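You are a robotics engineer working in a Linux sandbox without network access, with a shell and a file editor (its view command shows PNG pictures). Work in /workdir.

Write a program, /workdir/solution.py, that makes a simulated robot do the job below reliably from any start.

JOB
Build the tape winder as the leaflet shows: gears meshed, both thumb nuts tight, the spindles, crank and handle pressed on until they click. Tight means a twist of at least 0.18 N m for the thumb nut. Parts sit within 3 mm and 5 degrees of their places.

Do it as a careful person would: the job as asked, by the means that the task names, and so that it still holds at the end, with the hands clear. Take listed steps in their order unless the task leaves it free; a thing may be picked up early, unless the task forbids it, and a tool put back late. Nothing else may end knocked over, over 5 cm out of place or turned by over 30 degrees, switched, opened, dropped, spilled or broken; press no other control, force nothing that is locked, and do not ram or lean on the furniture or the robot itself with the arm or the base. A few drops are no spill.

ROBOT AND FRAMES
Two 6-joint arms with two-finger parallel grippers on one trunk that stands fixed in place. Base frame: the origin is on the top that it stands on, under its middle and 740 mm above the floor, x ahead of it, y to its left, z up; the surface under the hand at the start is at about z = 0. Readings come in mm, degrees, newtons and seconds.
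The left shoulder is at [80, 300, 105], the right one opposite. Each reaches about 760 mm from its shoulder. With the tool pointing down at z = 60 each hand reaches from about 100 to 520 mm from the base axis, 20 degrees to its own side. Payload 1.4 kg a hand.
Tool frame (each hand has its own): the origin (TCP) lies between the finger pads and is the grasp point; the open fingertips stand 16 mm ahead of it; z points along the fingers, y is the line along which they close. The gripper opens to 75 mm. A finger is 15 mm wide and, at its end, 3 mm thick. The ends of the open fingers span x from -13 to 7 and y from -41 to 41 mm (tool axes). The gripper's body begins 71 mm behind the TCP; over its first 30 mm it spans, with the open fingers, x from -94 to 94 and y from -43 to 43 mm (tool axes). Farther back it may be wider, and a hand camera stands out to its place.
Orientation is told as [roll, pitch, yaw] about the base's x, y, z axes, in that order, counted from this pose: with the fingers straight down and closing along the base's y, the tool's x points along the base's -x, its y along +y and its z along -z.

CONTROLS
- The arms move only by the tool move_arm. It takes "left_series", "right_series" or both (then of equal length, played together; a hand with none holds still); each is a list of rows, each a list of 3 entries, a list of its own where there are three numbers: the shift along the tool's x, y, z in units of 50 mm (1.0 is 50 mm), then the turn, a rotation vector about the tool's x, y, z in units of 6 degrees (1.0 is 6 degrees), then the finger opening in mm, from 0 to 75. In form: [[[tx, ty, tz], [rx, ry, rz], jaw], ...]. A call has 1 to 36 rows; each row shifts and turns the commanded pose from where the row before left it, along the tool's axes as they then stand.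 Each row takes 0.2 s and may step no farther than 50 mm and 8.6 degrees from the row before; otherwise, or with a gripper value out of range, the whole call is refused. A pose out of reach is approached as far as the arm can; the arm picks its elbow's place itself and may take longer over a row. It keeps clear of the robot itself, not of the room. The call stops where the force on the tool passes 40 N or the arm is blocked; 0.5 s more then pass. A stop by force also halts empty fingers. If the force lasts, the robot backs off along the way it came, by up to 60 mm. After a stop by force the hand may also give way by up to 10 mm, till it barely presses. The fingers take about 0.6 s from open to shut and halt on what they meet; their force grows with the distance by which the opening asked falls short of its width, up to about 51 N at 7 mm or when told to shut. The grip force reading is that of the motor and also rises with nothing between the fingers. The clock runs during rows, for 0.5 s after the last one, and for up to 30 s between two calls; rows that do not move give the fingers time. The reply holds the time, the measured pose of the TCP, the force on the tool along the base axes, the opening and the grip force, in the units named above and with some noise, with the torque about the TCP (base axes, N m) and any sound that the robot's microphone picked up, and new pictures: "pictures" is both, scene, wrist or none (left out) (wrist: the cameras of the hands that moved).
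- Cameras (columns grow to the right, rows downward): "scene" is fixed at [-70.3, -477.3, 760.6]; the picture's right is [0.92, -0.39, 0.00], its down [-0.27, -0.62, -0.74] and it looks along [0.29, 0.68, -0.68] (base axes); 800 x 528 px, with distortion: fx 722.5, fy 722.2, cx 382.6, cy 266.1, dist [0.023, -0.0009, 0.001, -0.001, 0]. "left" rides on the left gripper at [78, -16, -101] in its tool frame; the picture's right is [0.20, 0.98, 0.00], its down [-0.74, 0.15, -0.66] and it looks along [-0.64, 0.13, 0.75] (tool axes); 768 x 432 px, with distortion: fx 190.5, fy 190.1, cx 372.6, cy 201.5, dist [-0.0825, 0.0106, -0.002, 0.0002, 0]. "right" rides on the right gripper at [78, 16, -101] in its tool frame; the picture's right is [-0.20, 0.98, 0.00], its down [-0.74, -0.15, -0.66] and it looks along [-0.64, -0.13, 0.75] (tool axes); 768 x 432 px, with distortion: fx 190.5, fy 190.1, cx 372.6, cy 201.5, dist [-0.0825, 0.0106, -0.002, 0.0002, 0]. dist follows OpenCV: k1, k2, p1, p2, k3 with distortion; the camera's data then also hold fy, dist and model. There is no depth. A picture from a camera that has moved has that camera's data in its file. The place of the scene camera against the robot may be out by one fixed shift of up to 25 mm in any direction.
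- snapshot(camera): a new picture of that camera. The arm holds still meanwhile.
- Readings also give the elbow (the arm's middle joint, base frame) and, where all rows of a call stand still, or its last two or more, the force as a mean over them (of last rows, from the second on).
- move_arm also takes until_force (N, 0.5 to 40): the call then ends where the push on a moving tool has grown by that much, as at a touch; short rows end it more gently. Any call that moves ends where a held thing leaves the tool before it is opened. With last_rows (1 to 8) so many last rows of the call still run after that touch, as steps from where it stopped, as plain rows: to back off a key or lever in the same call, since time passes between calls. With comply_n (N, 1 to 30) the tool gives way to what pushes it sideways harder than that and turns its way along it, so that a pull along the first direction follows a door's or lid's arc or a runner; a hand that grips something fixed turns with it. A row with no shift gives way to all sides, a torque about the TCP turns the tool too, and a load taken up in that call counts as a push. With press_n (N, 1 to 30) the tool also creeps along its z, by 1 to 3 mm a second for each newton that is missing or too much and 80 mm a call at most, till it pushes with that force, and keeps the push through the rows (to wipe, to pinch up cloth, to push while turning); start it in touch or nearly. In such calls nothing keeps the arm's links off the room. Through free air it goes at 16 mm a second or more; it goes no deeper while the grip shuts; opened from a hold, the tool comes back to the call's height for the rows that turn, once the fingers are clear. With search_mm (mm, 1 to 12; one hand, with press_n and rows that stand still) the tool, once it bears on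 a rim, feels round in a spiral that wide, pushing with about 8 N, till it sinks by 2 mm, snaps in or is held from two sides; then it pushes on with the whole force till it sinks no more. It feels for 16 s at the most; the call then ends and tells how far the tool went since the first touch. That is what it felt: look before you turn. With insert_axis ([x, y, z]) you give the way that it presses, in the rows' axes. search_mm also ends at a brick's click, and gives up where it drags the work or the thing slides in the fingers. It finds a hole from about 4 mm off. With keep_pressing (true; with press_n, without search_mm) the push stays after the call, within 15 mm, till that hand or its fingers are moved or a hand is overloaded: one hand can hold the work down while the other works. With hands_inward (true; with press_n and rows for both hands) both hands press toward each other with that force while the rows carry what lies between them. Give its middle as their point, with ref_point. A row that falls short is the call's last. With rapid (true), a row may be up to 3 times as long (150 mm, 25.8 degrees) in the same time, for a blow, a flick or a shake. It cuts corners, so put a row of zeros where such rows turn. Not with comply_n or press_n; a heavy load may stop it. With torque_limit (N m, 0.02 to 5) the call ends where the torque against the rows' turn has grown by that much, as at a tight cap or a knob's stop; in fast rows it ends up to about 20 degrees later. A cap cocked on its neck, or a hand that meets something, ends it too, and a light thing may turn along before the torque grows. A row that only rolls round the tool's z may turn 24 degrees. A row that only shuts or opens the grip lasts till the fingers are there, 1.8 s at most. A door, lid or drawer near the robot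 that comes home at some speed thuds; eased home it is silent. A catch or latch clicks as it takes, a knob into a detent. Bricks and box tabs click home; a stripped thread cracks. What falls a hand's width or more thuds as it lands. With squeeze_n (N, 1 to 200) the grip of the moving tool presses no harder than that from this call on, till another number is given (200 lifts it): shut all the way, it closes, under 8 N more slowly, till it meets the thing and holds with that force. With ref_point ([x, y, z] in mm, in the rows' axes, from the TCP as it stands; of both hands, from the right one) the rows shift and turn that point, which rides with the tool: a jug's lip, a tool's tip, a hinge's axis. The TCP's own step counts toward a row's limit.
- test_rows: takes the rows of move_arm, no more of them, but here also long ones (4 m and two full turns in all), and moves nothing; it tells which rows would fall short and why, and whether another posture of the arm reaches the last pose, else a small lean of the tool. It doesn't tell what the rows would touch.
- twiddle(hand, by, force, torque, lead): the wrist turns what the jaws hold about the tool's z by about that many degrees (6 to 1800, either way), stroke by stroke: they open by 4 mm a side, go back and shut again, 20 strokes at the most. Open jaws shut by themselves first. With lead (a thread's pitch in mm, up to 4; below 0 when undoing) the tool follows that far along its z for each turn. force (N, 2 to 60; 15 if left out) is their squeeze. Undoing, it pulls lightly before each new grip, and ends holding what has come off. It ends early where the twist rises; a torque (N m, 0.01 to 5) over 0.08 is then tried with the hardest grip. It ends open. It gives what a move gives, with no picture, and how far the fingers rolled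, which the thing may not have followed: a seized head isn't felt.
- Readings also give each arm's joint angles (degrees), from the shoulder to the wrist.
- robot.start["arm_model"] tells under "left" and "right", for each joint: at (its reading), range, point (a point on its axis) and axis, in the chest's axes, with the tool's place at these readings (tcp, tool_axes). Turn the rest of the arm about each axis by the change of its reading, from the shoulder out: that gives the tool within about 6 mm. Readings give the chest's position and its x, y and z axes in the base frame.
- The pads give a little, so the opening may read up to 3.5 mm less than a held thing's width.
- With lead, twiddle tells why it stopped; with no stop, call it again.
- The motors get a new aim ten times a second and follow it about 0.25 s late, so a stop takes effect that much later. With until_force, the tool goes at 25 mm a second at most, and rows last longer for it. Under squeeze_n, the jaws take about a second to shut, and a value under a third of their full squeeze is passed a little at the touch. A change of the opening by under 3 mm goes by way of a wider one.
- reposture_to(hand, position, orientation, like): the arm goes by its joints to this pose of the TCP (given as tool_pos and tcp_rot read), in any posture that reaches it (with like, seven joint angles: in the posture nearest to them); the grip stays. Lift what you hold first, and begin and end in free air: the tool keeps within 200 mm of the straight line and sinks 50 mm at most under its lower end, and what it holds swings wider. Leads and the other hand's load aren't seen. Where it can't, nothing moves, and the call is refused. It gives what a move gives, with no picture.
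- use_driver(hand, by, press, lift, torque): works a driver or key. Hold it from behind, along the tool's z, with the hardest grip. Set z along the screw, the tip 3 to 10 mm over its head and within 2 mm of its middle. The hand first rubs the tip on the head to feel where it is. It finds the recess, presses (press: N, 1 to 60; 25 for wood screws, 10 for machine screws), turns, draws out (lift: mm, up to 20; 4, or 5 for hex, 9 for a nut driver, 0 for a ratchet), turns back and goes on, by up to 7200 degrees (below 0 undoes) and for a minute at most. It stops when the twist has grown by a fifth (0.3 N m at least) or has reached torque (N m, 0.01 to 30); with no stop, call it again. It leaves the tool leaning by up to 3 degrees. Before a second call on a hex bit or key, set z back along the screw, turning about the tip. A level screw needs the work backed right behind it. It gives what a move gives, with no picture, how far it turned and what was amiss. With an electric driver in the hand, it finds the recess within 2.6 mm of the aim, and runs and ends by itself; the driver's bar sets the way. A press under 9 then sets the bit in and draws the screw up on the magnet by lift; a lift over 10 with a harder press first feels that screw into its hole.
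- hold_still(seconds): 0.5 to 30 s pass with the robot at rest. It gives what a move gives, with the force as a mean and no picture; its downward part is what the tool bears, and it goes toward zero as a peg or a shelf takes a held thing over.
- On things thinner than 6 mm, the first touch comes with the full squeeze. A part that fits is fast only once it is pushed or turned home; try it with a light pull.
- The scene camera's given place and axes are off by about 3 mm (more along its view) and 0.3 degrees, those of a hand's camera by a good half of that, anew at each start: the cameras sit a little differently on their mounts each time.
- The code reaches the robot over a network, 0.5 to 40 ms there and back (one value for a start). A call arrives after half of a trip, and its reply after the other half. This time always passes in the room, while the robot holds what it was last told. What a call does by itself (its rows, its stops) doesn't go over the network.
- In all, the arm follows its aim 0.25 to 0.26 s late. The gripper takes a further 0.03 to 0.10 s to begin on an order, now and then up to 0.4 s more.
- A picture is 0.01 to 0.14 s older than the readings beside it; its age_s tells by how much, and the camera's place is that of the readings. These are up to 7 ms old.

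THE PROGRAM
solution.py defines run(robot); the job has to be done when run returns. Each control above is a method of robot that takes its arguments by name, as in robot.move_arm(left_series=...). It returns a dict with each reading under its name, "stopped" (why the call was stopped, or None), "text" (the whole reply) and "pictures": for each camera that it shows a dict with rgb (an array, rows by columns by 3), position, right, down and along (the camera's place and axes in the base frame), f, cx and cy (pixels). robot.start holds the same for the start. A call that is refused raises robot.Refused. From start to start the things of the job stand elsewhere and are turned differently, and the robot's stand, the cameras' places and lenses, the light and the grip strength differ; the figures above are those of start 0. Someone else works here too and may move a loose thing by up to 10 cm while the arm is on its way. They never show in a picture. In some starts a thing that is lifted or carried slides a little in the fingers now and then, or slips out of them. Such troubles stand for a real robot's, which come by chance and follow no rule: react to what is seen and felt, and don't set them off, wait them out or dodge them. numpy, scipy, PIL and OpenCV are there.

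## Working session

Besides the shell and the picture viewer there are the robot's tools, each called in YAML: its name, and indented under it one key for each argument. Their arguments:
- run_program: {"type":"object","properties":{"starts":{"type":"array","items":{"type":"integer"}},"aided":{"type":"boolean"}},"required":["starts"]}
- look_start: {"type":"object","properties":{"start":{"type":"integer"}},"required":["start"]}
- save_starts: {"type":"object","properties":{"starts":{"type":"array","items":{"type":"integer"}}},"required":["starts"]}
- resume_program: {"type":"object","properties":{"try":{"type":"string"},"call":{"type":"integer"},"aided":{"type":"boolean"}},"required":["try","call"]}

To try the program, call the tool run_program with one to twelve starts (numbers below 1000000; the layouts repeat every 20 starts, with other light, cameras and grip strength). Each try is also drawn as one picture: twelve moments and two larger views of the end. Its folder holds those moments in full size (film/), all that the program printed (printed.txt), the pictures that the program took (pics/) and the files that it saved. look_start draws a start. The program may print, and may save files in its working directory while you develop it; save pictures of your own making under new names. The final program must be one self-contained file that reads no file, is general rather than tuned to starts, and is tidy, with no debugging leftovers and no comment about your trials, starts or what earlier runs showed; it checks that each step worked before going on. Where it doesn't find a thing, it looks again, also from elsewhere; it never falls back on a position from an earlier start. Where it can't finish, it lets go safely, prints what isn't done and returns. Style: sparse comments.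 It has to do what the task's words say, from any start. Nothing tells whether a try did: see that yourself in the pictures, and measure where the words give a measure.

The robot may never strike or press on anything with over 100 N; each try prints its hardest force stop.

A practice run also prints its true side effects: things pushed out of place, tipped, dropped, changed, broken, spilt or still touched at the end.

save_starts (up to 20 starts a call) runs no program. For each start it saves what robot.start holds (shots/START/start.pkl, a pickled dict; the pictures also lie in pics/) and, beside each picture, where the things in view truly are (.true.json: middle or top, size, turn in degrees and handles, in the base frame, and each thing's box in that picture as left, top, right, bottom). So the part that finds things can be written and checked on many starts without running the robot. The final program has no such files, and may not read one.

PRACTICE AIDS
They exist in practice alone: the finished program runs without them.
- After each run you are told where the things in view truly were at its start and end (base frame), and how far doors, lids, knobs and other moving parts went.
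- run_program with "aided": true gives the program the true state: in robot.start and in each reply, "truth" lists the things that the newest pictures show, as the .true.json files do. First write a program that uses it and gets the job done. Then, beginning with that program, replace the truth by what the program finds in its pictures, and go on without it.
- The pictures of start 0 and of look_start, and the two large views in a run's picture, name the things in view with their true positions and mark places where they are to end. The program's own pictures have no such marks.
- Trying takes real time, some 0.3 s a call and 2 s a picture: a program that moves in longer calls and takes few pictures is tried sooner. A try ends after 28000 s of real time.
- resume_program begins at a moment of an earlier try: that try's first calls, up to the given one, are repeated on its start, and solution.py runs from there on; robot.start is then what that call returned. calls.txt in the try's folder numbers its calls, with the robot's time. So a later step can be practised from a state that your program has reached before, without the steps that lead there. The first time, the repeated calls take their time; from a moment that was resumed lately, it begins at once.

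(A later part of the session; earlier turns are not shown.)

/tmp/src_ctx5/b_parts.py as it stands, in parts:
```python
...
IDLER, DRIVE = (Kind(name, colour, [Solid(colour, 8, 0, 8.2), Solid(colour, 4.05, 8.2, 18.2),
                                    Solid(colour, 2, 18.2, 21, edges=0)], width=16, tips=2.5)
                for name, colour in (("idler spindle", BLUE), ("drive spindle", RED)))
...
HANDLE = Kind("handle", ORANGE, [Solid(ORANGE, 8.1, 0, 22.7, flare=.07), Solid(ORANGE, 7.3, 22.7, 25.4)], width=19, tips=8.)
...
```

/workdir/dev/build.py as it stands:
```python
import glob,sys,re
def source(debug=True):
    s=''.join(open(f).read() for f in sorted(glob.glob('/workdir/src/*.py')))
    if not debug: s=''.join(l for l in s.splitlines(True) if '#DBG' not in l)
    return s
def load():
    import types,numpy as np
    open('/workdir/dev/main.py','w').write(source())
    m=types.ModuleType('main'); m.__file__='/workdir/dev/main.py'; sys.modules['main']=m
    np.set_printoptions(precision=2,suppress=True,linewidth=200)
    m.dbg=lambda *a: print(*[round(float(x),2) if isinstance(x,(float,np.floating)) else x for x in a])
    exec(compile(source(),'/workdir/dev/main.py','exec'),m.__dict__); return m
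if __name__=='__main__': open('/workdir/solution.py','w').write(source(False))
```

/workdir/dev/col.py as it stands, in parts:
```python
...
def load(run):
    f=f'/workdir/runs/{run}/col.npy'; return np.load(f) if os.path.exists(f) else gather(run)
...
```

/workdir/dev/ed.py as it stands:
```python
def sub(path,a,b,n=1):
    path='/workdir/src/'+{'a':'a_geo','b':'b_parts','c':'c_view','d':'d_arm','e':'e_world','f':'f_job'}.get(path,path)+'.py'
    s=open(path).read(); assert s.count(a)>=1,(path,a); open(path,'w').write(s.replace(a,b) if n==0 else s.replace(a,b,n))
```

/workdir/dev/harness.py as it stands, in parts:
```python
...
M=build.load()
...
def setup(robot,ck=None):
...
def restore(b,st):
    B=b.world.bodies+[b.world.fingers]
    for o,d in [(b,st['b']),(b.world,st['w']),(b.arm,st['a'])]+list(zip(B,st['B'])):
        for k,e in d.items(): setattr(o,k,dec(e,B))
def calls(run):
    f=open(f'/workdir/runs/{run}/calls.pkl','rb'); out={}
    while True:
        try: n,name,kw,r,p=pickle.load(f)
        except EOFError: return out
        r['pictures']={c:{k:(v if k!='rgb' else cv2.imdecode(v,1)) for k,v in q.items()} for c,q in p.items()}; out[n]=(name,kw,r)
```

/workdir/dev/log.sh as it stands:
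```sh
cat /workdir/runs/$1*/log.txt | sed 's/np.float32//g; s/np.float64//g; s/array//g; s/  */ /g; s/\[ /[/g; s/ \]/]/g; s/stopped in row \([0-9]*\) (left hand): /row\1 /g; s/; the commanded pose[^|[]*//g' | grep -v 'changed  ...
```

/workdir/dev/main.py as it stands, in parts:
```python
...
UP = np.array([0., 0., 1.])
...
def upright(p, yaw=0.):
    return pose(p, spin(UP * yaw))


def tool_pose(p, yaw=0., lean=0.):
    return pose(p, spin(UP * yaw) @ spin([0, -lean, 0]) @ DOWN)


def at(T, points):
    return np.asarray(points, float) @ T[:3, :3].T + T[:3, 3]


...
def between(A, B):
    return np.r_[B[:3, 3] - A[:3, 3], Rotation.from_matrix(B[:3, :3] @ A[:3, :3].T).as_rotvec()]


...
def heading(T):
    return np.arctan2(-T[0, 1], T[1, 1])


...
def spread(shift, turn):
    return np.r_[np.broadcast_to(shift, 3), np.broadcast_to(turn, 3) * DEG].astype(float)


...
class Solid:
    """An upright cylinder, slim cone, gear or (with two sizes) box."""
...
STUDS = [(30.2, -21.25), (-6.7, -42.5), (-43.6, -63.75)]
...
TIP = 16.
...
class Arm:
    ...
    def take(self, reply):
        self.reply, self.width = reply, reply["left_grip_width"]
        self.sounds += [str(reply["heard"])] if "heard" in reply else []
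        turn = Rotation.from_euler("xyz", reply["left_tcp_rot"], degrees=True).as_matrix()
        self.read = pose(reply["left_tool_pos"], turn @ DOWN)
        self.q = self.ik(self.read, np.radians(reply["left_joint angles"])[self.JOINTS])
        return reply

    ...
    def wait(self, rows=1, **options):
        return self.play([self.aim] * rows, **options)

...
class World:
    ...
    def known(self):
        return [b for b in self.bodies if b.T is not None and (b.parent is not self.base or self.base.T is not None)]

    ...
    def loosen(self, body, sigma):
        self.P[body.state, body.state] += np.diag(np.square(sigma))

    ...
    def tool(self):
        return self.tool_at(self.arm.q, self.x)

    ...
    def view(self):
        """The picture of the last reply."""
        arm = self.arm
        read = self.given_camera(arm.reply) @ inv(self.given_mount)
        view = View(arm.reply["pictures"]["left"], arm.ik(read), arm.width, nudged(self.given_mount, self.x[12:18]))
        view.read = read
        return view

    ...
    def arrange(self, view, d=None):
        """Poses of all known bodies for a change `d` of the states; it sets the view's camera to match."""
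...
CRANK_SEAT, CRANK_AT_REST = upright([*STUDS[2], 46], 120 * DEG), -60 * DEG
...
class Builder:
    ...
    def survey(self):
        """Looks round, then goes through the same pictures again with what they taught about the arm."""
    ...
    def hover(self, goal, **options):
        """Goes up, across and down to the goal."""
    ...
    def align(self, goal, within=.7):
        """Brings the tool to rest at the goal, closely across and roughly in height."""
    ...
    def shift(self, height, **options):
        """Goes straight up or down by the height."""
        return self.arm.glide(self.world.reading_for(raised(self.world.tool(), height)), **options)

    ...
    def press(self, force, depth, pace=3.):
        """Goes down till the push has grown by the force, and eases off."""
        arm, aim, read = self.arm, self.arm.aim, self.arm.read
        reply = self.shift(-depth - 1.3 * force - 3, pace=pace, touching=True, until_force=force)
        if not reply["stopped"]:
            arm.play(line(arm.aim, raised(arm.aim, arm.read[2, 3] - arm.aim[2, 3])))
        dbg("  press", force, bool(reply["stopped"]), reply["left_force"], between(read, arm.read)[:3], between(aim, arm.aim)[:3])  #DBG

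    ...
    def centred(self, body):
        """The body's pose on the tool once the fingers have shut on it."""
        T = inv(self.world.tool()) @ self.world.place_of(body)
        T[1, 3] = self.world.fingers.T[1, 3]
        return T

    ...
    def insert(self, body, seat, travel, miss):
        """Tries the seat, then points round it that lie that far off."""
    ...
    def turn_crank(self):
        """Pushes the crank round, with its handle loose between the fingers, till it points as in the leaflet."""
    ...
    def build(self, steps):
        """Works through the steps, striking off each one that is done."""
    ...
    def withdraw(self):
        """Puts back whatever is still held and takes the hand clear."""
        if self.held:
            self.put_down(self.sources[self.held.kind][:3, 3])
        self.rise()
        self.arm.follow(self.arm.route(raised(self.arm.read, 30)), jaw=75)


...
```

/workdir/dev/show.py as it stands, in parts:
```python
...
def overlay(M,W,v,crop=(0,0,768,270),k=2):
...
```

```bash
cd /workdir; for d in runs/009* runs/01* runs/020*; do [ -f $d/log.txt ] && awk -v d=$d '/^cal /{c=1} c&&/^found|^gone/{print d, $0}' $d/log.txt; done | sed 's/np.float64//g' | cut -c1-150; ls runs/020_start58; cat runs/020_start58/printed.txt | head; tail -n 3 runs/020_start58/calls.txt | cut -c1-300
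```

```text
runs/009_start20 gone spindle gear 2
runs/009_start20 found spindle gear 0.74 [310.57 390.02   9.25] -9.84 [np.float32(0.77)]
runs/009_start24 gone bearing 6
runs/009_start24 found bearing 0.74 [ 252.17 -106.14   14.17] -0.0 [np.float32(0.69)]
runs/009_start24 gone spindle gear 2
runs/009_start24 found spindle gear 0.85 [316.33 400.97  10.45] 1.92 [np.float32(0.77)]
runs/009_start24 found drive spindle 0.9 [ 306.11 -106.13    7.79] -0.0 [np.float32(0.7)]
runs/009_start24 gone handle 17
runs/010_start42 gone spindle gear 2
runs/010_start42 found spindle gear 0.92 [302.55 409.5   14.66] 2.98 [np.float32(0.77)]
runs/010_start42 gone idler spindle 15
runs/010_start42 found idler spindle 0.68 [ 321.46 -106.91   10.41] 0.01 [np.float32(0.9)]
runs/014_start41 gone thumb nut 9 0.13
runs/014_start41 found thumb nut 0.9 [349.13 -43.66   9.  ] 0.02 [np.float32(1.0)]
runs/015_start42 gone spindle gear 2 0.0
runs/015_start42 found spindle gear 0.88 [315.25 432.11   9.35] -0.93 [np.float32(0.92)]
runs/015_start43 gone idler spindle 15 0.31
runs/015_start43 found idler spindle 0.62 [ 341.25 -102.94    9.  ] 0.0 [np.float32(0.83)]
runs/016_start44 gone washer 12 0.33
runs/016_start44 found washer 0.81 [306.57 -40.67  18.  ] -0.01 [np.float32(0.9)]
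runs/016_start44 found handle 0.71 [192.83  64.31  19.06] 0.06 [np.float32(0.44)]
runs/016_start44 gone handle 17 0.19
runs/016_start44 found handle 0.62 [194.56  67.23  22.75] 0.06 [np.float32(0.38)]
runs/016_start45 gone pillar 13 0.3
runs/016_start46 gone bearing 8 0.18
runs/016_start46 found bearing 0.89 [ 224.31 -114.43   15.07] 0.0 [np.float32(0.62)]
runs/016_start46 gone thumb nut 10 0.28
runs/016_start46 found thumb nut 0.93 [331.56 -51.62   9.  ] 0.0 [np.float32(0.85)]
runs/016_start47 gone spindle gear 2 0.28
runs/016_start47 found spindle gear 0.79 [280.31 400.69   4.86] -1.63 [np.float32(0.59)]
runs/016_start47 gone thumb nut 9 0.17
runs/016_start47 found thumb nut 0.88 [337.88 -44.65   9.  ] 0.02 [np.float32(0.97)]
runs/017_start44 found bearing 0.88 [250.87  21.19  16.46] -0.0 [np.float32(0.8)]
runs/017_start44 found bearing 0.59 [254.32 -41.71   9.31] 0.0 [np.float32(0.86)]
runs/017_start44 found bearing 0.55 [ 253.74 -105.33   11.01] 0.0 [np.float32(0.53)]
runs/017_start44 found crank gear 0.93 [236.73 524.18   4.53] -4.68 [np.float32(0.79)]
runs/017_start44 found crank 0.91 [310.23 526.23   8.54] 2.82 [np.float32(0.8), np.float32(0.42)]
runs/017_start45 found bearing 0.89 [235.05  21.95  13.34] 0.0 [np.float32(0.69)]
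runs/017_start45 found bearing 0.65 [234.38 -39.71  17.84] -0.0 [np.float32(0.91)]
runs/017_start45 found bearing 0.73 [ 238.05 -102.05   14.82] -0.0 [np.float32(0.77)]
runs/017_start45 found crank gear 0.93 [231.2  531.81  -5.62] 0.57 [np.float32(0.58)]
runs/017_start45 found crank 0.89 [304.19 521.79   8.85] -5.64 [np.float32(0.75), np.float32(0.33)]
runs/017_start48 found bearing 0.83 [228.43  16.96  13.36] -0.0 [np.float32(0.85)]
runs/017_start48 found bearing 0.83 [227.57 -44.1   16.01] 0.0 [np.float32(0.69)]
runs/017_start48 found bearing 0.59 [ 226.9  -108.87   12.81] -0.01 [np.float32(0.61)]
runs/017_start48 found crank gear 0.94 [213.28 522.76  -2.65] 0.91 [np.float32(0.71)]
runs/017_start48 found crank 0.89 [287.29 512.67   9.99] -6.62 [np.float32(0.88), np.float32(0.38)]
runs/017_start48 found handle 0.59 [227.65 231.73   8.93] -0.0 [np.float32(0.28)]
runs/017_start49 found bearing 0.9 [226.4   12.85  12.81] 0.0 [np.float32(0.72)]
runs/017_start49 found bearing 0.63 [227.74 -49.71  11.14] 0.0 [np.float32(0.76)]
runs/017_start49 gone bearing 7 0.0
runs/017_start49 found bearing 0.66 [232.65 -52.53  12.79] 0.02 [np.float32(0.32)]
runs/017_start49 found crank gear 0.96 [235.73 551.94  -5.9 ] 0.78 [np.float32(0.6)]
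runs/017_start49 found crank 0.86 [307.85 534.25   7.71] -11.44 [np.float32(0.78), np.float32(0.35)]
runs/017_start49 found bearing 0.64 [ 228.04 -108.25   17.43] 0.0 [np.float32(0.7)]
runs/018_start50 found bearing 0.72 [ 222.74 -111.26   15.  ] 0.0 [np.float32(0.57)]
runs/020_start53 found bearing 0.77 [ 232.63 -112.43   14.71] -0.01 [np.float32(0.83)]
runs/020_start56 found bearing 0.95 [216.45  10.43  15.51] -0.0 [np.float32(0.86)]
runs/020_start56 found bearing 0.63 [ 211.25 -118.35    9.72] -0.01 [np.float32(0.42)]
runs/020_start58 found bearing 0.86 [ 215.82 -116.87   15.  ] 0.0 [np.float32(0.85)]
runs/020_start58 gone thumb nut 10 0.04
runs/020_start58 found thumb nut 0.9 [327.09 -57.93   9.  ] 0.01 [np.float32(0.98)]
calls.pkl
calls.txt
ck
film
film.png
log.txt
ov
pics
printed.txt
solution.py
start.pkl
views.pkl
thumb nut: tightened with 0.37 N m
thumb nut: tightened with 0.36 N m
drive spindle: it does not go on
drive spindle: it does not go on
The tape winder is built.
434 1235.6 s move_arm
435 1238.2 s move_arm
436 1239.3 s move_arm
```

```bash
cd /workdir; cat > dev/inhand.py <<'E'
import sys,re,glob,pickle; sys.path.insert(0,'/workdir/dev')
from harness import *
class R:
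    Refused=Exception
def cases(run,names):
    L=open(f'/workdir/runs/{run}/log.txt').read().split('\n'); k=None; out=[]; ck=None
    for l in L:
        m=re.match(r'grip ([a-z ]+) ',l)
        if m: k=m.group(1)
        m=re.match(r'\s+pic(\d+)',l)
        if m: pic=int(m.group(1))
        m=re.match(r'== .* call (\d+)',l)
        if m: ck=int(m.group(1))
        if k in names and ck:
            if l.strip().startswith('held'): out.append([k,ck,pic])
            if l.strip().startswith('in hand'): out[-1].append(pic)
    return out
def views(run):
    f=open(f'/workdir/runs/{run}/views.pkl','rb'); V={}
    while True:
        try: v=pickle.load(f); V[v[0]]=v
        except EOFError: return V
M.dbg=lambda *a:None; M.dbg_view=lambda b,v:None
tiles=[]
for d in sorted(sum((glob.glob(f'/workdir/runs/{p}*') for p in sys.argv[2:]),[])):
    run=d.split('/')[-1]; cs=cases(run,sys.argv[1].split(','))
    if not cs: continue
    C=calls(run); V=views(run)
    for k,ck,g,*pres in cs:
        st=pickle.load(open(f'{d}/ck/{ck:03d}.pkl','rb')); r=R(); r.start=st['start']; b=M.Builder(r); restore(b,st); w=b.world
        body=[o for o in w.bodies if o.kind.name==k and o not in b.mounted]
        b.arm.take(C[g][2]); view=w.view(); w.arrange(view)
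        body=min(body,key=lambda o:np.linalg.norm(V[g][4][o.index][:3,3]-view.tool[:3,3]) if o.index in V[g][4] else 1e9)
        T0=M.inv(view.tool)@view.T@M.inv(V[g][1])@V[g][4][body.index]
        w.set(body,view.tool@T0,M.spread((1,1,.2),(.5,.5,0))); w.see(view); s=f'{run} {k[:5]} grip {view.agreement.get(body,0):.2f} n{len(view.found[body][0]) if view.found.get(body) else 0}'
        tiles.append(overlay(M,w,view))
        T1=b.centred(body); s+=f' d{(T1-T0)[:3,3]}'
        for p in pres[:1]:
            w.set(body,T1,M.spread((.4,.15,.5),(.5,1,.5)),M.TOOL); b.arm.take(C[p][2]); view=w.view(); w.loosen(body,M.spread((.5,.1,1),(.3,2,.3))); w.see(view)
            e=M.between(T1,body.T); s+=f' | {view.agreement.get(body,0):.2f} n{len(view.found[body][0]) if view.found.get(body) else 0} {e[:3]} {e[4]/M.DEG:.1f}'
            tiles.append(overlay(M,w,view))
        print(s)
z=tiles[0].shape[1]/768
T=[cv2.resize(t[int(150*z):int(205*z),int(345*z):int(400*z)],(250,250)) for t in tiles[:24]]
T+=[T[0]*0]*(-len(T)%6); cv2.imwrite('/tmp/m.png',np.vstack([np.hstack(T[i:i+6]) for i in range(0,len(T),6)]))
E
cat dev/show.py | head -30; python3 dev/inhand.py "idler spindle,drive spindle" 020
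```

```text
import cv2,numpy as np
def overlay(M,W,v,crop=(0,0,768,270),k=2):
    x0,y0,x1,y1=crop
    o=cv2.resize(v.rgb[y0:y1,x0:x1,::-1],None,fx=k,fy=k,interpolation=cv2.INTER_CUBIC).copy()
    f=lambda u:tuple(int(a) for a in np.round(((u-[x0,y0]+.5)*k-.5)*16))
    placed=W.arrange(v); placed[W.fingers]=v.tool@W.fingers.T
    for b,e in getattr(v,'found',{}).items():
        if e is None or b not in placed: continue
        for u,w,wt in zip(e[1],v.project(M.at(placed[b],e[0])),e[3]):
            if wt>0: cv2.line(o,f(u),f(w),(0,0,255),1,cv2.LINE_AA,4)
            cv2.circle(o,f(w),10,(255,255,0) if wt>0 else (255,0,255),-1,cv2.LINE_AA,4)
    return o
020_start53 idler grip 0.12 n15 d[-0.25  0.39  0.04] | 0.17 n19 [-0.03 -0.02 -0.18] 0.1
020_start53 drive grip 0.25 n18 d[0.35 0.35 0.12] | 0.21 n19 [-0.15 -0.01 -0.19] -0.5
020_start54 idler grip 0.33 n13 d[ 0.19  0.07 -0.19] | 0.25 n17 [-0.07 -0.   -0.31] 0.3
020_start54 drive grip 0.28 n16 d[ 0.51 -0.04 -0.4 ] | 0.36 n18 [-0.3  -0.02 -0.47] 0.0
020_start55 idler grip 0.21 n13 d[-0.52  1.2   0.03] | 0.32 n21 [ 0.13 -0.01  0.05] 0.2
020_start55 drive grip 0.28 n16 d[ 0.15  0.23 -0.22] | 0.40 n17 [-0.2  -0.   -0.21] -0.7
020_start56 idler grip 0.19 n20 d[-0.32  0.83  0.52] | 0.23 n22 [-0.02  0.   -0.28] 0.2
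020_start56 drive grip 0.27 n15 d[-0.23  0.38  0.45] | 0.33 n16 [-0.19 -0.03 -0.2 ] 0.3
020_start57 idler grip 0.16 n17 d[ 0.24 -0.03 -0.47] | 0.27 n18 [ 0.   -0.01 -0.29] -0.1
020_start57 drive grip 0.23 n17 d[ 1.17 -0.37 -0.42] | 0.20 n18 [-0.52  0.01 -0.89] 0.5
020_start58 idler grip 0.21 n18 d[-0.61  0.41  0.24] | 0.25 n22 [ 0.17 -0.   -0.02] -0.4
020_start58 drive grip 0.24 n17 d[0.15 1.15 0.13] | 0.22 n14 [-0.07  0.   -0.02] -0.6
```

```bash
cd /workdir; cp -r src /tmp/src_bak7; python3 - <<'E'
import sys; sys.path.insert(0,'dev')
from ed import sub
sub('b',"COARSE, FINE, TEETH = 1, 2, 4\n","COARSE, FINE, TEETH, SOFT = 1, 2, 4, 8  # a soft edge shows only against something else\nBLUNT = COARSE | FINE | SOFT\n")
sub('b',"[Solid(GREY, (72.45, 102.3), 7.9, PLATE), Solid(GREY, (74.7, 104.8), 4.1, 7.9)]","[Solid(GREY, (72.45, 102.3), 7.9, PLATE, edges=BLUNT), Solid(GREY, (74.7, 104.8), 4.1, 7.9, edges=BLUNT)]")
sub('b',"""Solid(colour, 4.05, 8.2, 18.2),
                                    Solid(colour, 2, 18.2, 21, edges=0)]""","""Solid(colour, 4.05, 8.2, 18.2, edges=BLUNT),
                                    Solid(colour, 2.6, 18.2, 21, edges=BLUNT)]""")
sub('c',"""        if body.kind is BASE:
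            keep &= (solid > 1) | (code[:, 0] // 64 != code[:, 3] // 64)
""","""        keep &= (uses < SOFT) | (code[:, 0] // 64 != code[:, 3] // 64)
""")
E
python3 dev/inhand.py "idler spindle,drive spindle" 020
```

```text
020_start53 idler grip 0.54 n11 d[-0.26  0.39  0.07] | 0.68 n15 [-0.05  0.    0.19] -0.2
020_start53 drive grip 0.42 n11 d[0.35 0.35 0.15] | 0.17 n15 [-0.1  -0.02 -0.09] -0.4
020_start54 idler grip 0.71 n8 d[ 0.36  0.07 -0.17] | 0.70 n11 [-0.17 -0.    0.14] 0.3
020_start54 drive grip 0.42 n11 d[ 0.57 -0.04 -0.45] | 0.50 n11 [-0.31 -0.03 -0.26] -0.5
020_start55 idler grip 0.61 n11 d[-0.38  1.2   0.13] | 0.67 n17 [0.   0.   0.48] 0.2
020_start55 drive grip 0.37 n12 d[ 0.23  0.23 -0.33] | 0.66 n12 [-0.27 -0.01 -0.43] -0.5
020_start56 idler grip 0.45 n14 d[-0.15  0.83  0.58] | 0.71 n15 [-0.13  0.01  0.07] 0.2
020_start56 drive grip 0.23 n10 d[0.43 0.38 0.43] | 0.35 n14 [-0.47 -0.01 -0.47] 0.4
020_start57 idler grip 0.58 n12 d[ 0.82 -0.03 -0.31] | 0.60 n17 [-0.27  0.01  0.11] 0.2
020_start57 drive grip 0.43 n13 d[ 1.06 -0.37 -0.49] | 0.20 n17 [-0.4   0.02 -0.49] 0.1
020_start58 idler grip 0.41 n12 d[-0.18  0.41  0.33] | 0.62 n17 [0.06 0.01 0.53] -0.1
020_start58 drive grip 0.34 n11 d[0.05 1.15 0.08] | 0.53 n10 [-0.1  -0.    0.01] -0.7
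```

View /tmp/m.png

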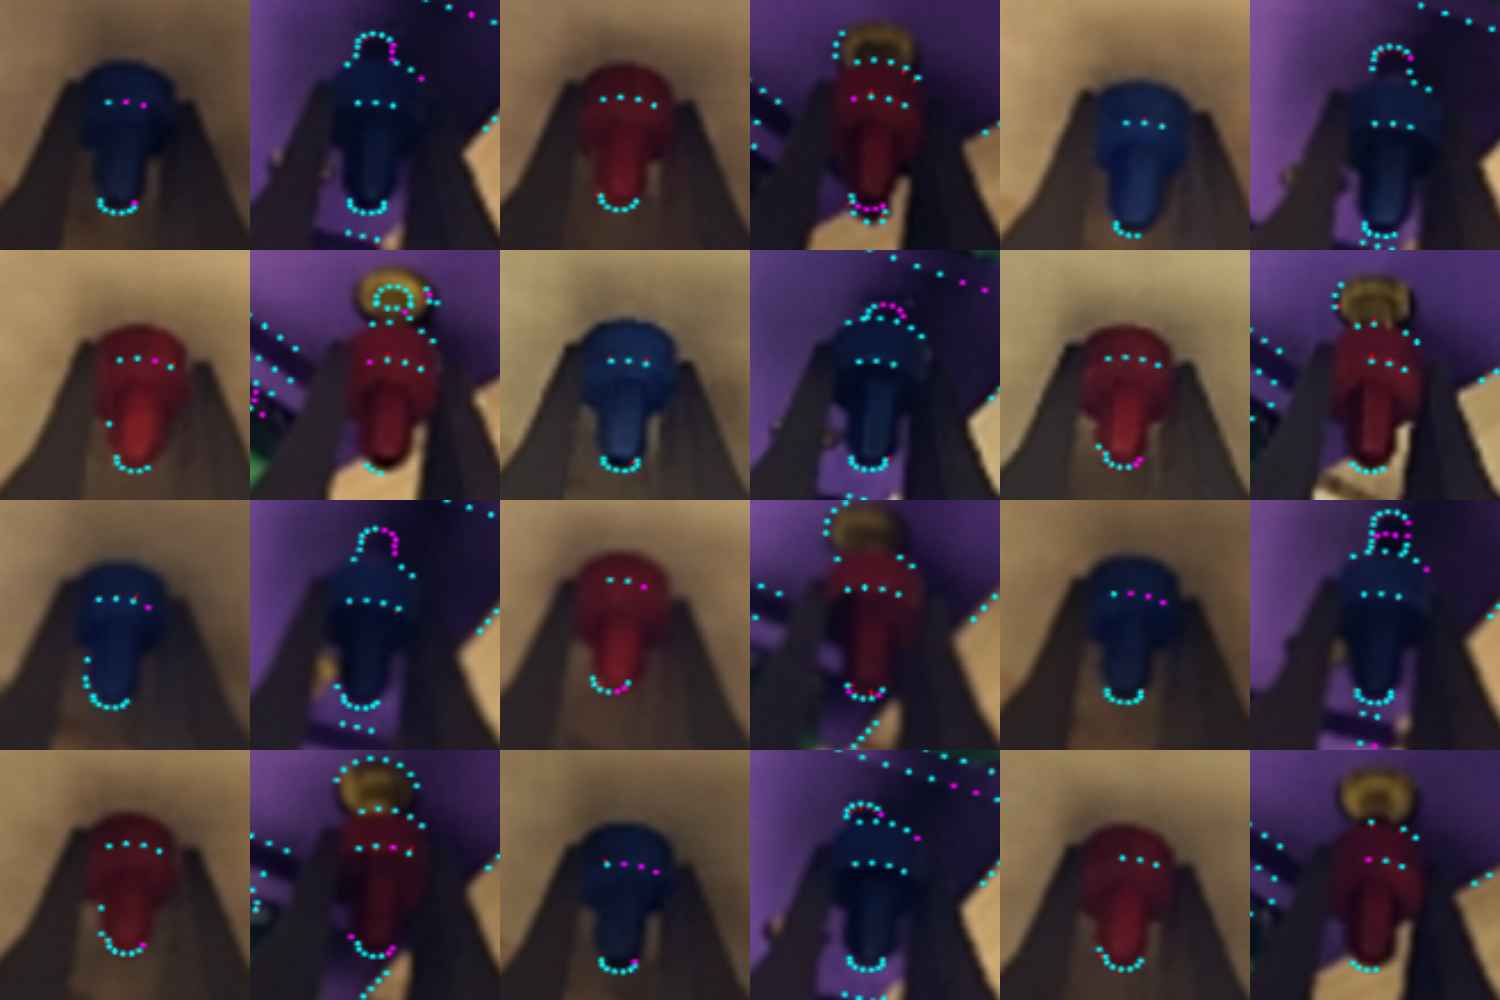

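```bash
cd /workdir; for v in "2.6, 18.2, 20.3" "2.2, 18.2, 20.6" "2.2, 18.2, 20."; do sed -i -E "s/Solid\(colour, 2\.[0-9], 18.2, [0-9.]+, edges=BLUNT\)/Solid(colour, $v, edges=BLUNT)/" src/b_parts.py; echo $v; python3 dev/inhand.py "idler spindle,drive spindle" 020 | cut -c5- ; done
```

```text
2.6, 18.2, 20.3
start53 idler grip 0.58 n9 d[-0.73  0.4   0.07] | 0.65 n11 [ 0.08  0.01 -0.1 ] -0.3
start53 drive grip 0.43 n10 d[0.3  0.35 0.04] | 0.13 n14 [-0.04 -0.02  0.02] -0.3
start54 idler grip 0.62 n8 d[-0.08  0.07 -0.23] | 0.65 n12 [ 0.09  0.   -0.17] 0.3
start54 drive grip 0.33 n9 d[ 0.49 -0.04 -0.47] | 0.58 n10 [-0.25 -0.   -0.49] 0.4
start55 idler grip 0.75 n11 d[-0.85  1.2   0.1 ] | 0.73 n15 [0.27 0.   0.11] -0.0
start55 drive grip 0.34 n10 d[ 0.45  0.23 -0.27] | 0.56 n7 [-0.32 -0.02 -0.57] -0.4
start56 idler grip 0.39 n12 d[-0.51  0.83  0.48] | 0.57 n16 [ 0.08  0.01 -0.23] 0.2
start56 drive grip 0.31 n9 d[0.4  0.38 0.49] | 0.47 n12 [-0.46 -0.01 -0.55] 0.5
start57 idler grip 0.66 n9 d[ 0.4  -0.03 -0.4 ] | 0.68 n13 [-0.04  0.   -0.09] 0.2
start57 drive grip 0.44 n12 d[ 1.01 -0.37 -0.52] | 0.19 n14 [-0.34 -0.01 -0.54] 0.8
start58 idler grip 0.47 n11 d[-0.69  0.41  0.32] | 0.64 n16 [0.28 0.01 0.28] -0.2
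start58 drive grip 0.32 n11 d[0.81 1.15 0.12] | 0.10 n9 [-0.07 -0.03 -0.18] 0.3
2.2, 18.2, 20.6
start53 idler grip 0.59 n10 d[-0.69  0.4  -0.  ] | 0.59 n12 [ 0.09  0.01 -0.13] -0.3
start53 drive grip 0.29 n11 d[0.33 0.35 0.06] | 0.11 n14 [-0.06 -0.   -0.03] -0.6
start54 idler grip 0.63 n12 d[ 0.05  0.07 -0.33] | 0.73 n15 [-0.02 -0.01 -0.25] 0.0
start54 drive grip 0.19 n10 d[ 0.44 -0.04 -0.49] | 0.58 n10 [-0.23 -0.01 -0.42] 0.5
start55 idler grip 0.78 n12 d[-0.9   1.2   0.07] | 0.69 n17 [0.27 0.01 0.16] -0.1
start55 drive grip 0.27 n10 d[ 0.44  0.23 -0.29] | 0.50 n8 [-0.25 -0.02 -0.45] -0.4
start56 idler grip 0.39 n14 d[-0.61  0.83  0.51] | 0.60 n17 [ 0.09  0.02 -0.29] 0.1
start56 drive grip 0.37 n10 d[0.45 0.38 0.46] | 0.47 n12 [-0.5  -0.01 -0.57] 0.4
start57 idler grip 0.72 n12 d[ 0.33 -0.03 -0.45] | 0.66 n15 [-0.02  0.01 -0.1 ] 0.1
start57 drive grip 0.34 n11 d[ 1.04 -0.37 -0.49] | 0.27 n14 [-0.41 -0.   -0.63] 0.7
start58 idler grip 0.48 n12 d[-0.7   0.41  0.3 ] | 0.54 n17 [0.28 0.02 0.19] -0.3
start58 drive grip 0.35 n10 d[0.65 1.15 0.14] | 0.17 n11 [-0.07 -0.02 -0.39] 0.3
2.2, 18.2, 20.
start53 idler grip 0.60 n9 d[-1.19  0.4   0.08] | 0.50 n12 [ 0.    0.01 -0.25] -0.1
start53 drive grip 0.42 n9 d[0.42 0.35 0.17] | 0.15 n12 [-0.06 -0.   -0.04] -0.3
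start54 idler grip 0.30 n10 d[-0.45  0.07 -0.16] | 0.65 n14 [ 0.18  0.01 -0.47] 0.0
start54 drive grip 0.46 n10 d[ 1.12 -0.04 -0.4 ] | 0.13 n11 [-0.08 -0.02  0.31] -0.2
start55 idler grip 0.60 n11 d[-1.32  1.2   0.11] | 0.54 n15 [ 0.28  0.02 -0.16] -0.4
start55 drive grip 0.16 n8 d[ 0.42  0.23 -0.21] | 0.43 n7 [-0.33 -0.02 -0.36] -0.6
start56 idler grip 0.30 n14 d[-0.86  0.83  0.55] | 0.54 n17 [ 0.08 -0.01 -0.49] 0.0
start56 drive grip 0.50 n9 d[0.41 0.38 0.47] | 0.44 n11 [-0.41 -0.01 -0.58] 0.7
start57 idler grip 0.65 n11 d[-0.11 -0.03 -0.36] | 0.63 n14 [ 0.13 -0.   -0.33] -0.1
start57 drive grip 0.40 n10 d[ 1.19 -0.37 -0.44] | 0.04 n13 [-0.1  0.   0. ] -0.3
start58 idler grip 0.49 n11 d[-1.15  0.41  0.34] | 0.41 n16 [ 0.26  0.01 -0.04] -0.5
start58 drive grip 0.51 n8 d[0.75 1.15 0.21] | 0.13 n7 [-0.02 -0.03  0.21] 0.2
```

```bash
cd /workdir; sed -i -E "s/Solid\(colour, 2\.[0-9], 18.2, [0-9.]+, edges=BLUNT\)/Solid(colour, 2.6, 18.2, 20.8, edges=BLUNT)/" src/b_parts.py; python3 - <<'E'
import sys; sys.path.insert(0,'dev')
from ed import sub
sub('e',"merits[0] = 1.3 * merits[0][0] + .03, merits[0][1]","merits[0] = 1.3 * merits[0][0] + 2.5 / body.kind.radius, merits[0][1]  # few edges agree by chance")
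sub('f',"""                leaning = -body.T[2, 2] < np.cos(10 * DEG)
                if leaning and (kind is HANDLE or kind in (IDLER, DRIVE) and len(tried) > 1):
""","""                leaning = -body.T[2, 2] < np.cos(10 * DEG)
                if kind is HANDLE and leaning or kind in (IDLER, DRIVE) and len(tried) in (2, 5):
""")
E
diff -r /tmp/src_bak7 src; python3 dev/inhand.py "idler spindle,drive spindle" 020 | cut -c5-; grep -n "==" runs/020_start53/log.txt | tail -n 3; ls runs/020_start53/ck | tail -n 3; awk '/== placed handle/,0' runs/020_start53/log.txt | grep -v truth | cut -c1-220
```

```text
diff -r /tmp/src_bak7/b_parts.py src/b_parts.py
6c6,7
< COARSE, FINE, TEETH = 1, 2, 4
---
> COARSE, FINE, TEETH, SOFT = 1, 2, 4, 8  # a soft edge shows only against something else
> BLUNT = COARSE | FINE | SOFT
97c98
< BASE = Kind("base", GREY, [Solid(GREY, (72.45, 102.3), 7.9, PLATE), Solid(GREY, (74.7, 104.8), 4.1, 7.9)]
---
> BASE = Kind("base", GREY, [Solid(GREY, (72.45, 102.3), 7.9, PLATE, edges=BLUNT), Solid(GREY, (74.7, 104.8), 4.1, 7.9, edges=BLUNT)]
116,117c117,118
< IDLER, DRIVE = (Kind(name, colour, [Solid(colour, 8, 0, 8.2), Solid(colour, 4.05, 8.2, 18.2),
<                                     Solid(colour, 2, 18.2, 21, edges=0)], width=16, tips=2.5)
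---
> IDLER, DRIVE = (Kind(name, colour, [Solid(colour, 8, 0, 8.2), Solid(colour, 4.05, 8.2, 18.2, edges=BLUNT),
>                                     Solid(colour, 2.6, 18.2, 20.8, edges=BLUNT)], width=16, tips=2.5)
diff -r /tmp/src_bak7/c_view.py src/c_view.py
158,159c158
<         if body.kind is BASE:
<             keep &= (solid > 1) | (code[:, 0] // 64 != code[:, 3] // 64)
---
>         keep &= (uses < SOFT) | (code[:, 0] // 64 != code[:, 3] // 64)
diff -r /tmp/src_bak7/e_world.py src/e_world.py
234c234
<         merits[0] = 1.3 * merits[0][0] + .03, merits[0][1]
---
>         merits[0] = 1.3 * merits[0][0] + 2.5 / body.kind.radius, merits[0][1]  # few edges agree by chance
diff -r /tmp/src_bak7/f_job.py src/f_job.py
421c421
<                 if leaning and (kind is HANDLE or kind in (IDLER, DRIVE) and len(tried) > 1):
---
>                 if kind is HANDLE and leaning or kind in (IDLER, DRIVE) and len(tried) in (2, 5):
start53 idler grip 0.55 n11 d[-0.39  0.39  0.05] | 0.67 n15 [0.02 0.   0.14] -0.2
start53 drive grip 0.43 n10 d[0.39 0.35 0.08] | 0.11 n14 [-0.09 -0.01 -0.11] -0.3
start54 idler grip 0.67 n8 d[ 0.26  0.07 -0.24] | 0.76 n11 [-0.15 -0.    0.08] 0.2
start54 drive grip 0.46 n9 d[ 0.56 -0.04 -0.44] | 0.58 n11 [-0.29 -0.03 -0.31] -0.3
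start55 idler grip 0.63 n11 d[-0.56  1.2   0.16] | 0.70 n17 [ 0.12 -0.    0.39] 0.2
start55 drive grip 0.25 n9 d[ 0.27  0.23 -0.31] | 0.69 n12 [-0.29 -0.01 -0.49] -0.2
start56 idler grip 0.40 n11 d[-0.25  0.83  0.57] | 0.69 n14 [-0.07  0.01 -0.06] 0.2
start56 drive grip 0.25 n9 d[0.26 0.38 0.42] | 0.44 n13 [-0.4  -0.01 -0.39] 0.3
start57 idler grip 0.59 n12 d[ 0.72 -0.03 -0.35] | 0.63 n17 [-0.2   0.01  0.08] 0.2
start57 drive grip 0.51 n12 d[ 1.01 -0.37 -0.5 ] | 0.23 n16 [-0.39  0.01 -0.48] 0.3
start58 idler grip 0.42 n12 d[-0.33  0.41  0.3 ] | 0.65 n17 [0.13 0.01 0.47] -0.1
start58 drive grip 0.34 n11 d[0.01 1.15 0.06] | 0.55 n11 [-0.14  0.   -0.11] -0.6
519:== placed drive spindle call 309 t=897.4 real=1508
548:== placed crank call 323 t=938.4 real=1579
591:== placed handle call 346 t=1011.7 real=1704
309.pkl
323.pkl
346.pkl
== placed handle call 346 t=1011.7 real=1704
crank off 181.07 179.95 [-13.52 -45.62  52.52]
  align [ 0.81 -0.03  0.09] [-0.21 -0.27 -0.04]
  at grip [ 1.38 -0.28 -1.53]
  at grip [ 0.48 -0.07 -0.43]
  turned [-1.44 -3.21 -1.09  0.01  0.02  0.17] 21.6 [0.3, -3.7, 0.3]
   pic354 nu [ 0.15  0.27 -0.12] doubl4:0.9/0.3
crank off 6.13 5.33 [-72.4  -84.77  54.15]
  align [1.4  0.66 2.28] [ 0.04 -0.19  0.04]
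  align [-0.4  -0.24 -0.72] [0.   0.03 0.04]
  at grip [ 0.58  0.01 -0.34]
  turned [ 0.82 -7.45 -2.58  0.01  0.01  0.25] 21.5 [1.4, -2.6, 1.0]
   pic361 nu [ 0.21  0.23 -0.41] 
crank off -2.32 -2.43 [-75.27 -80.36  54.13]
   pic363 nu [ 0.4  -0.05 -0.48] 
   pic364 nu [ 0.37  0.66 -0.3 ] thumb9:0.1/0.0 washe12:0.2/0.0
final [('crank gear', [(np.float64(0.84), np.float32(0.87)), (np.float64(0.92), np.float32(0.91))]), ('double gear', [(np.float64(0.93), np.float32(0.43)), (np.float64(0.98), np.float32(0.52))]), ('deck', [(np.float64(0.
crank -62.58
```

```bash
cd /workdir; cat > solution.py <<'E'
import sys; sys.path.insert(0,'/workdir/dev')
from harness import *
from main import *
def run(robot):
    b=setup(robot,'/workdir/runs/020_start53/ck/346.pkl'); w,arm=b.world,b.arm
    b.turn_crank()
    def show(tag):
        r=arm.wait(2,picture=True); print(tag,[(t['name'],t['centre'],t['yaw'],t['tilt']) for t in r['truth'] if t['name'].startswith('crank')])
    show('turned')
    hub=at(w.base.T,[*STUDS[2],58.6]); yaw=heading(w.base.T)+CRANK_AT_REST
    inward=np.array([-np.sin(yaw),np.cos(yaw),0])
    goal=tool_pose(hub+inward*5+UP*(TIP+8),0)
    b.hover(goal,jaw=4); b.align(goal); show('over')
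    b.press(5,8,2.5); show('pressed'); print(w.tool()[:3,3]-hub)
    b.shift(30); show('lifted')
    robot.hold_still(seconds=10); show('later')
    b.withdraw(); show('end')
E
```

```text
(no output)
```

resume_program:
  try: "020_start53"
  call: 346
  aided: true

```text
start 53: the program crashed; ended at 924 s after 10 calls; force stops 0; side effects: none; picture: runs/021_start53/film.png
truly, at the start (base frame, mm): winder base middle [305.0, 200.0, 38.0], turned -90.0 degrees; ball bearing middle [239.0, 17.0, 19.0], turned -90.0 degrees; ball bearing middle [239.0, -45.0, 19.0], turned -90.0 degrees; ball bearing middle [239.0, -107.0, 19.0], turned -90.0 degrees; crank gear middle [224.0, 524.0, 28.0], turned -98.0 degrees; double gear middle [207.0, 405.0, 23.0], turned -98.0 degrees; spindle gear middle [279.0, 390.0, 32.0], turned -98.0 degrees; cassette deck middle [357.0, 444.0, 26.0], turned -98.0 degrees; pillar middle [401.0, 17.0, 26.0], turned -90.0 degrees; washer middle [293.0, 17.0, 19.0], turned -90.0 degrees; pillar middle [401.0, -45.0, 26.0], turned -90.0 degrees; washer middle [293.0, -45.0, 19.0], turned -90.0 degrees; thumb nut middle [347.0, 17.0, 16.0], turned -90.0 degrees; thumb nut middle [347.0, -45.0, 16.0], turned -90.0 degrees; drive spindle middle [293.0, -107.0, 20.0], turned -90.0 degrees; idler spindle middle [347.0, -107.0, 20.0], turned -90.0 degrees
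truly, at the end (base frame, mm): winder base middle [305.0, 200.0, 38.0], turned -90.0 degrees; crank gear middle [262.0, 135.0, 37.0], turned 166.0 degrees; double gear middle [298.0, 158.0, 32.0], turned -172.0 degrees; spindle gear middle [335.0, 179.0, 41.0], turned -145.0 degrees; cassette deck middle [357.0, 444.0, 26.0], turned -98.0 degrees; pillar middle [347.0, 110.0, 24.0], turned -112.0 degrees; washer middle [293.0, 18.0, 19.0], turned -90.0 degrees; pillar middle [401.0, -45.0, 26.0], turned -90.0 degrees; washer middle [293.0, -44.0, 19.0], turned -90.0 degrees; thumb nut middle [347.0, 17.0, 16.0], turned -90.0 degrees; thumb nut middle [347.0, -45.0, 16.0], turned -90.0 degrees; drive spindle middle [293.0, -106.0, 20.0], turned -90.0 degrees; idler spindle middle [347.0, -107.0, 20.0], turned -90.0 degrees; crank arm middle [294.0, 499.0, 19.0], turned -98.0 degrees; crank handle middle [401.0, -107.0, 22.0], turned -90.0 degrees; winder parts board middle [320.0, -44.0, 11.0], turned -90.0 degrees
Traceback (most recent call last):
  File "solution.py", line 6, in run
    b.turn_crank()
    ~~~~~~~~~~~~^^
  File "/workdir/dev/main.py", line 1458, in turn_crank
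    raise Trouble("the crank does not point as in the leaflet")
main.Trouble: the crank does not point as in the leaflet
```

```bash
cd /workdir; python3 - <<'E'
s=open('solution.py').read()
s=s.replace("""    b=setup(robot,'/workdir/runs/020_start53/ck/346.pkl'); w,arm=b.world,b.arm
    b.turn_crank()
""","""    b=setup(robot); w,arm=b.world,b.arm; b.survey()
    b.sources[NUT]=upright([*np.mean([o.T[:2,3] for o in w.known() if o.kind in (NUT,WASHER)],0),9])
    b.build([STEPS[i] for i in (1,2,4,5,15,16)])
""")
open('solution.py','w').write(s)
E
```

```text
(no output)
```

run_program:
  starts: [53,54]
  aided: true

```text
start 53: the program ran to its end; ended at 359 s after 126 calls; force stops 0; side effects: none; picture: runs/022_start53/film.png
truly, at the start (base frame, mm): winder base middle [305.0, 200.0, 38.0], turned -90.0 degrees; ball bearing middle [239.0, 17.0, 19.0], turned -90.0 degrees; ball bearing middle [239.0, -45.0, 19.0], turned -90.0 degrees; ball bearing middle [239.0, -107.0, 19.0], turned -90.0 degrees; crank gear middle [224.0, 524.0, 28.0], turned -98.0 degrees; double gear middle [207.0, 405.0, 23.0], turned -98.0 degrees; spindle gear middle [279.0, 390.0, 32.0], turned -98.0 degrees; cassette deck middle [357.0, 444.0, 26.0], turned -98.0 degrees; pillar middle [401.0, 17.0, 26.0], turned -90.0 degrees; washer middle [293.0, 17.0, 19.0], turned -90.0 degrees; pillar middle [401.0, -45.0, 26.0], turned -90.0 degrees; washer middle [293.0, -45.0, 19.0], turned -90.0 degrees; thumb nut middle [347.0, 17.0, 16.0], turned -90.0 degrees; thumb nut middle [347.0, -45.0, 16.0], turned -90.0 degrees; drive spindle middle [293.0, -107.0, 20.0], turned -90.0 degrees; idler spindle middle [347.0, -107.0, 20.0], turned -90.0 degrees
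truly, at the end (base frame, mm): winder base middle [305.0, 200.0, 38.0], turned -90.0 degrees; ball bearing middle [239.0, -107.0, 19.0], turned -90.0 degrees; crank gear middle [260.0, 136.0, 37.0], turned -13.0 degrees; double gear middle [299.0, 157.0, 32.0], turned 126.0 degrees; spindle gear middle [279.0, 390.0, 32.0], turned -98.0 degrees; cassette deck middle [357.0, 444.0, 26.0], turned -98.0 degrees; pillar middle [401.0, 17.0, 26.0], turned -90.0 degrees; washer middle [293.0, 17.0, 19.0], turned -90.0 degrees; pillar middle [401.0, -45.0, 26.0], turned -90.0 degrees; washer middle [293.0, -45.0, 19.0], turned -90.0 degrees; thumb nut middle [347.0, 17.0, 16.0], turned -90.0 degrees; thumb nut middle [347.0, -45.0, 16.0], turned -90.0 degrees; drive spindle middle [293.0, -107.0, 20.0], turned -90.0 degrees; idler spindle middle [347.0, -107.0, 20.0], turned -90.0 degrees; crank arm middle [247.0, 129.0, 56.0], turned -151.0 degrees; crank handle middle [230.0, 119.0, 67.0], turned 140.0 degrees
crank gear: it is not where it was
crank: it does not go on
turned [('crank gear', [260.0, 136.0, 37.0], -13.0, 3)]
over [('crank gear', [260.0, 136.0, 37.0], -13.0, 3)]
pressed [('crank gear', [260.0, 136.0, 37.0], -13.0, 1)]
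[ 4.97  3.31 16.05]
lifted [('crank gear', [260.0, 136.0, 37.0], -13.0, 2)]
later [('crank gear', [260.0, 136.0, 37.0], -13.0, 2)]
end [('crank gear', [260.0, 136.0, 37.0], -13.0, 2)]

start 54: the program ran to its end; ended at 324 s after 109 calls; force stops 0; side effects: none; picture: runs/022_start54/film.png
truly, at the start (base frame, mm): winder base middle [305.0, 200.0, 38.0], turned -90.0 degrees; ball bearing middle [239.0, 17.0, 19.0], turned -90.0 degrees; ball bearing middle [239.0, -45.0, 19.0], turned -90.0 degrees; ball bearing middle [239.0, -107.0, 19.0], turned -90.0 degrees; crank gear middle [272.0, 535.0, 28.0], turned -99.0 degrees; double gear middle [253.0, 417.0, 23.0], turned -99.0 degrees; spindle gear middle [325.0, 400.0, 32.0], turned -99.0 degrees; cassette deck middle [404.0, 454.0, 26.0], turned -99.0 degrees; pillar middle [401.0, 17.0, 26.0], turned -90.0 degrees; washer middle [293.0, 17.0, 19.0], turned -90.0 degrees; pillar middle [401.0, -45.0, 26.0], turned -90.0 degrees; washer middle [293.0, -45.0, 19.0], turned -90.0 degrees; thumb nut middle [347.0, 17.0, 16.0], turned -90.0 degrees; thumb nut middle [347.0, -45.0, 16.0], turned -90.0 degrees; drive spindle middle [293.0, -107.0, 20.0], turned -90.0 degrees; idler spindle middle [347.0, -107.0, 20.0], turned -90.0 degrees
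truly, at the end (base frame, mm): winder base middle [305.0, 200.0, 38.0], turned -90.0 degrees; ball bearing middle [239.0, -107.0, 19.0], turned -90.0 degrees; crank gear middle [260.0, 136.0, 37.0], turned -3.0 degrees; double gear middle [299.0, 157.0, 32.0], turned 110.0 degrees; spindle gear middle [324.0, 400.0, 32.0], turned -99.0 degrees; cassette deck middle [404.0, 454.0, 26.0], turned -99.0 degrees; pillar middle [401.0, 17.0, 26.0], turned -90.0 degrees; washer middle [293.0, 17.0, 19.0], turned -90.0 degrees; pillar middle [401.0, -45.0, 26.0], turned -90.0 degrees; washer middle [293.0, -45.0, 19.0], turned -90.0 degrees; thumb nut middle [347.0, 17.0, 16.0], turned -90.0 degrees; thumb nut middle [347.0, -45.0, 16.0], turned -90.0 degrees; drive spindle middle [293.0, -107.0, 20.0], turned -90.0 degrees; idler spindle middle [347.0, -107.0, 20.0], turned -90.0 degrees; crank arm middle [247.0, 128.0, 56.0], turned -149.0 degrees; crank handle middle [231.0, 118.0, 68.0], turned -177.0 degrees
turned [('crank gear', [260.0, 136.0, 37.0], -3.0, 3)]
over [('crank gear', [260.0, 136.0, 37.0], -3.0, 3)]
pressed [('crank gear', [260.0, 136.0, 37.0], -3.0, 1)]
[ 4.38  3.51 16.12]
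lifted [('crank gear', [260.0, 136.0, 37.0], -3.0, 1)]
later [('crank gear', [260.0, 136.0, 37.0], -3.0, 1)]
end [('crank gear', [260.0, 136.0, 37.0], -3.0, 1)]
```

```bash
cd /workdir; for d in runs/019* runs/020* runs/022*; do echo $d $(grep "crank off" $d/log.txt | awk '{print $3}'); done; awk '/^grip crank gear/,/== placed crank gear/' runs/022_start53/log.txt | grep -v "align\|truth" | sed 's/np.float..//g'| cut -c1-200 | head -30;  grep "found crank gear\|^cal\|gone" runs/022_start53/log.txt; K=crank W=400 python3 dev/stats.py 019 020 022 | sed -n '/## crank$/,$p'
```

```text
runs/019_start50 180.91 -1.3
runs/019_start52 179.94 -0.4
runs/020_start53 181.07 6.13 -2.32
runs/020_start54 180.15 4.89 0.24
runs/020_start55 181.07 8.46 1.36
runs/020_start56 182.8 6.6 0.31
runs/020_start57 180.2 5.1 -0.81
runs/020_start58 179.19 4.43 -0.17
runs/022_start53 180.14 -0.98
runs/022_start54 178.53 -0.24
grip crank gear 3.0 52.94 0.0 [-52.94  14.02 108.86  57.12  90.     0.  ]
gone crank gear 3 0.03
found crank gear 0.92 [228.44 469.58   0.43] -0.69 [(0.47)]
   pic30 nu [-0.23 -0.24  0.26] 
  above [  1.24 -51.89  -9.55] 0.99 0.44
TROUBLE crank gear it is not where it was
grip crank gear 3.03 45.2 0.0 [-45.2    6.84 119.81  53.35  90.     0.  ]
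   pic33 nu [-0.15 -0.05  0.18] 
  above [-0.28 -0.21  8.05] 0.98 0.71
   pic34 nu [-0.05 -0.27  0.28] base0:1.0/0.1
  above [-0.65  0.12  1.06] 0.98 0.82
  at grip [-0.91 -0.1  -2.17]
  at grip [-1.53 -0.88  0.32]
   pic37 nu [-0.02 -0.21  0.08] 
  held 0.83 18.7 58.1 [ 2.26  0.03 28.23] was [ 2.33 -0.01 28.43]
yaw 5.12
   pic39 nu [ 0.02 -0.18 -0.26] 
  in hand 18.7 [ 2.26  0.03 28.22] [  0.26   0.51 -47.77] 0.88 0.87
  over [-0.66 -0.24 11.9  -0.01  0.11 -0.19] [0. 0.]
   [42 t=133.1] move_arm {'until_force': 6} stopped in row 10 (left hand): the force on the tool changed by as much as was asked; the commanded pose now lies on the row's line, as far along as the too
  press 6 True [-1.9, 0.7, 0.7] [  0.4   0.  -12.3] [ 1.63 -0.99 -7.55]
  in [-0.19 -0.11 -0.36 -0.01  0.1  -0.19]
   pic44 nu [ 0.29 -0.37 -0.28] 
  left at [-0.01 -0.04 -0.36  0.01 -0.17 -0.14] 0.98 0.92
== placed crank gear call 44 t=137.1 real=163
found crank gear 0.88 [224.33 523.85   9.  ] -2.45 [np.float32(0.91)]
cal [ 0.71 -0.12  1.13 -1.85 -0.11  0.49] 6.57 [ 0.08 -0.76  0.32  0.42  0.44] [-1.85  0.93  2.76] [-0.07 -0.37 -0.11] [-0.35  0.02 -0.2 ]
gone crank gear 3 0.03
found crank gear 0.92 [228.44 469.58   0.43] -0.69 [np.float32(0.47)]
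## crank
019 50 L0 h0.69 o (-0.3,1.0,8.6) (-0.6,2.2,8.3) T:does_not_go_on h0.73 o (-0.0,0.5,8.8) (-0.0,1.8,8.8) o (-0.9,-0.4,-0.9*) S0.93/0.81
019 52 L0 h0.46 o (-0.9,2.0,8.4) (-0.9,3.0,8.5) T:does_not_go_on h0.5 o (-0.5,1.8,8.4) (-0.2,2.4,8.5) o (-0.9,0.9,8.2) (-2.3,3.0,9.1) o (-0.2,-1.8,-1.5*) S0.91/0.79
020 53 L0 h0.6 o (-0.1,0.6,7.9) (-0.7,0.9,-0.9*) S0.8/0.63
020 54 L0 h0.64 o (-1.3,1.1,7.8) (-2.4,2.7,3.5) T:does_not_go_on h0.63 o (-0.8,0.5,8.6) (-0.6,0.1,8.5) o (-1.1,0.1,7.4) (-1.0,-0.3,-1.6*) S0.94/0.68
020 55 L0 h0.64 o (-1.3,1.6,8.3) (-0.5,1.5,-0.4*) S0.88/0.77
020 56 L0 h0.52 o (-0.5,0.7,-0.8*) S0.88/0.63
020 57 L0 h0.48 o (-0.9,0.0,7.4) (-0.3,-1.0,-0.4*) S0.89/0.65
020 58 L0 h0.39 o (-0.5,1.7,7.1) (-0.2,1.0,-1.0*) S0.83/0.65
022 53 L0 h0.46 o (0.2,0.8,8.7) (-0.2,1.8,9.0) T:does_not_go_on h0.49 o (-0.3,2.4,9.0) (-0.6,2.2,8.6) o (-1.8,0.9,5.2) (-0.7,0.4,-1.3*) S0.9/0.75
022 54 L0 h0.46 o (-1.0,0.9,7.1) (-0.1,-0.6,-1.2*) S0.94/0.77
```

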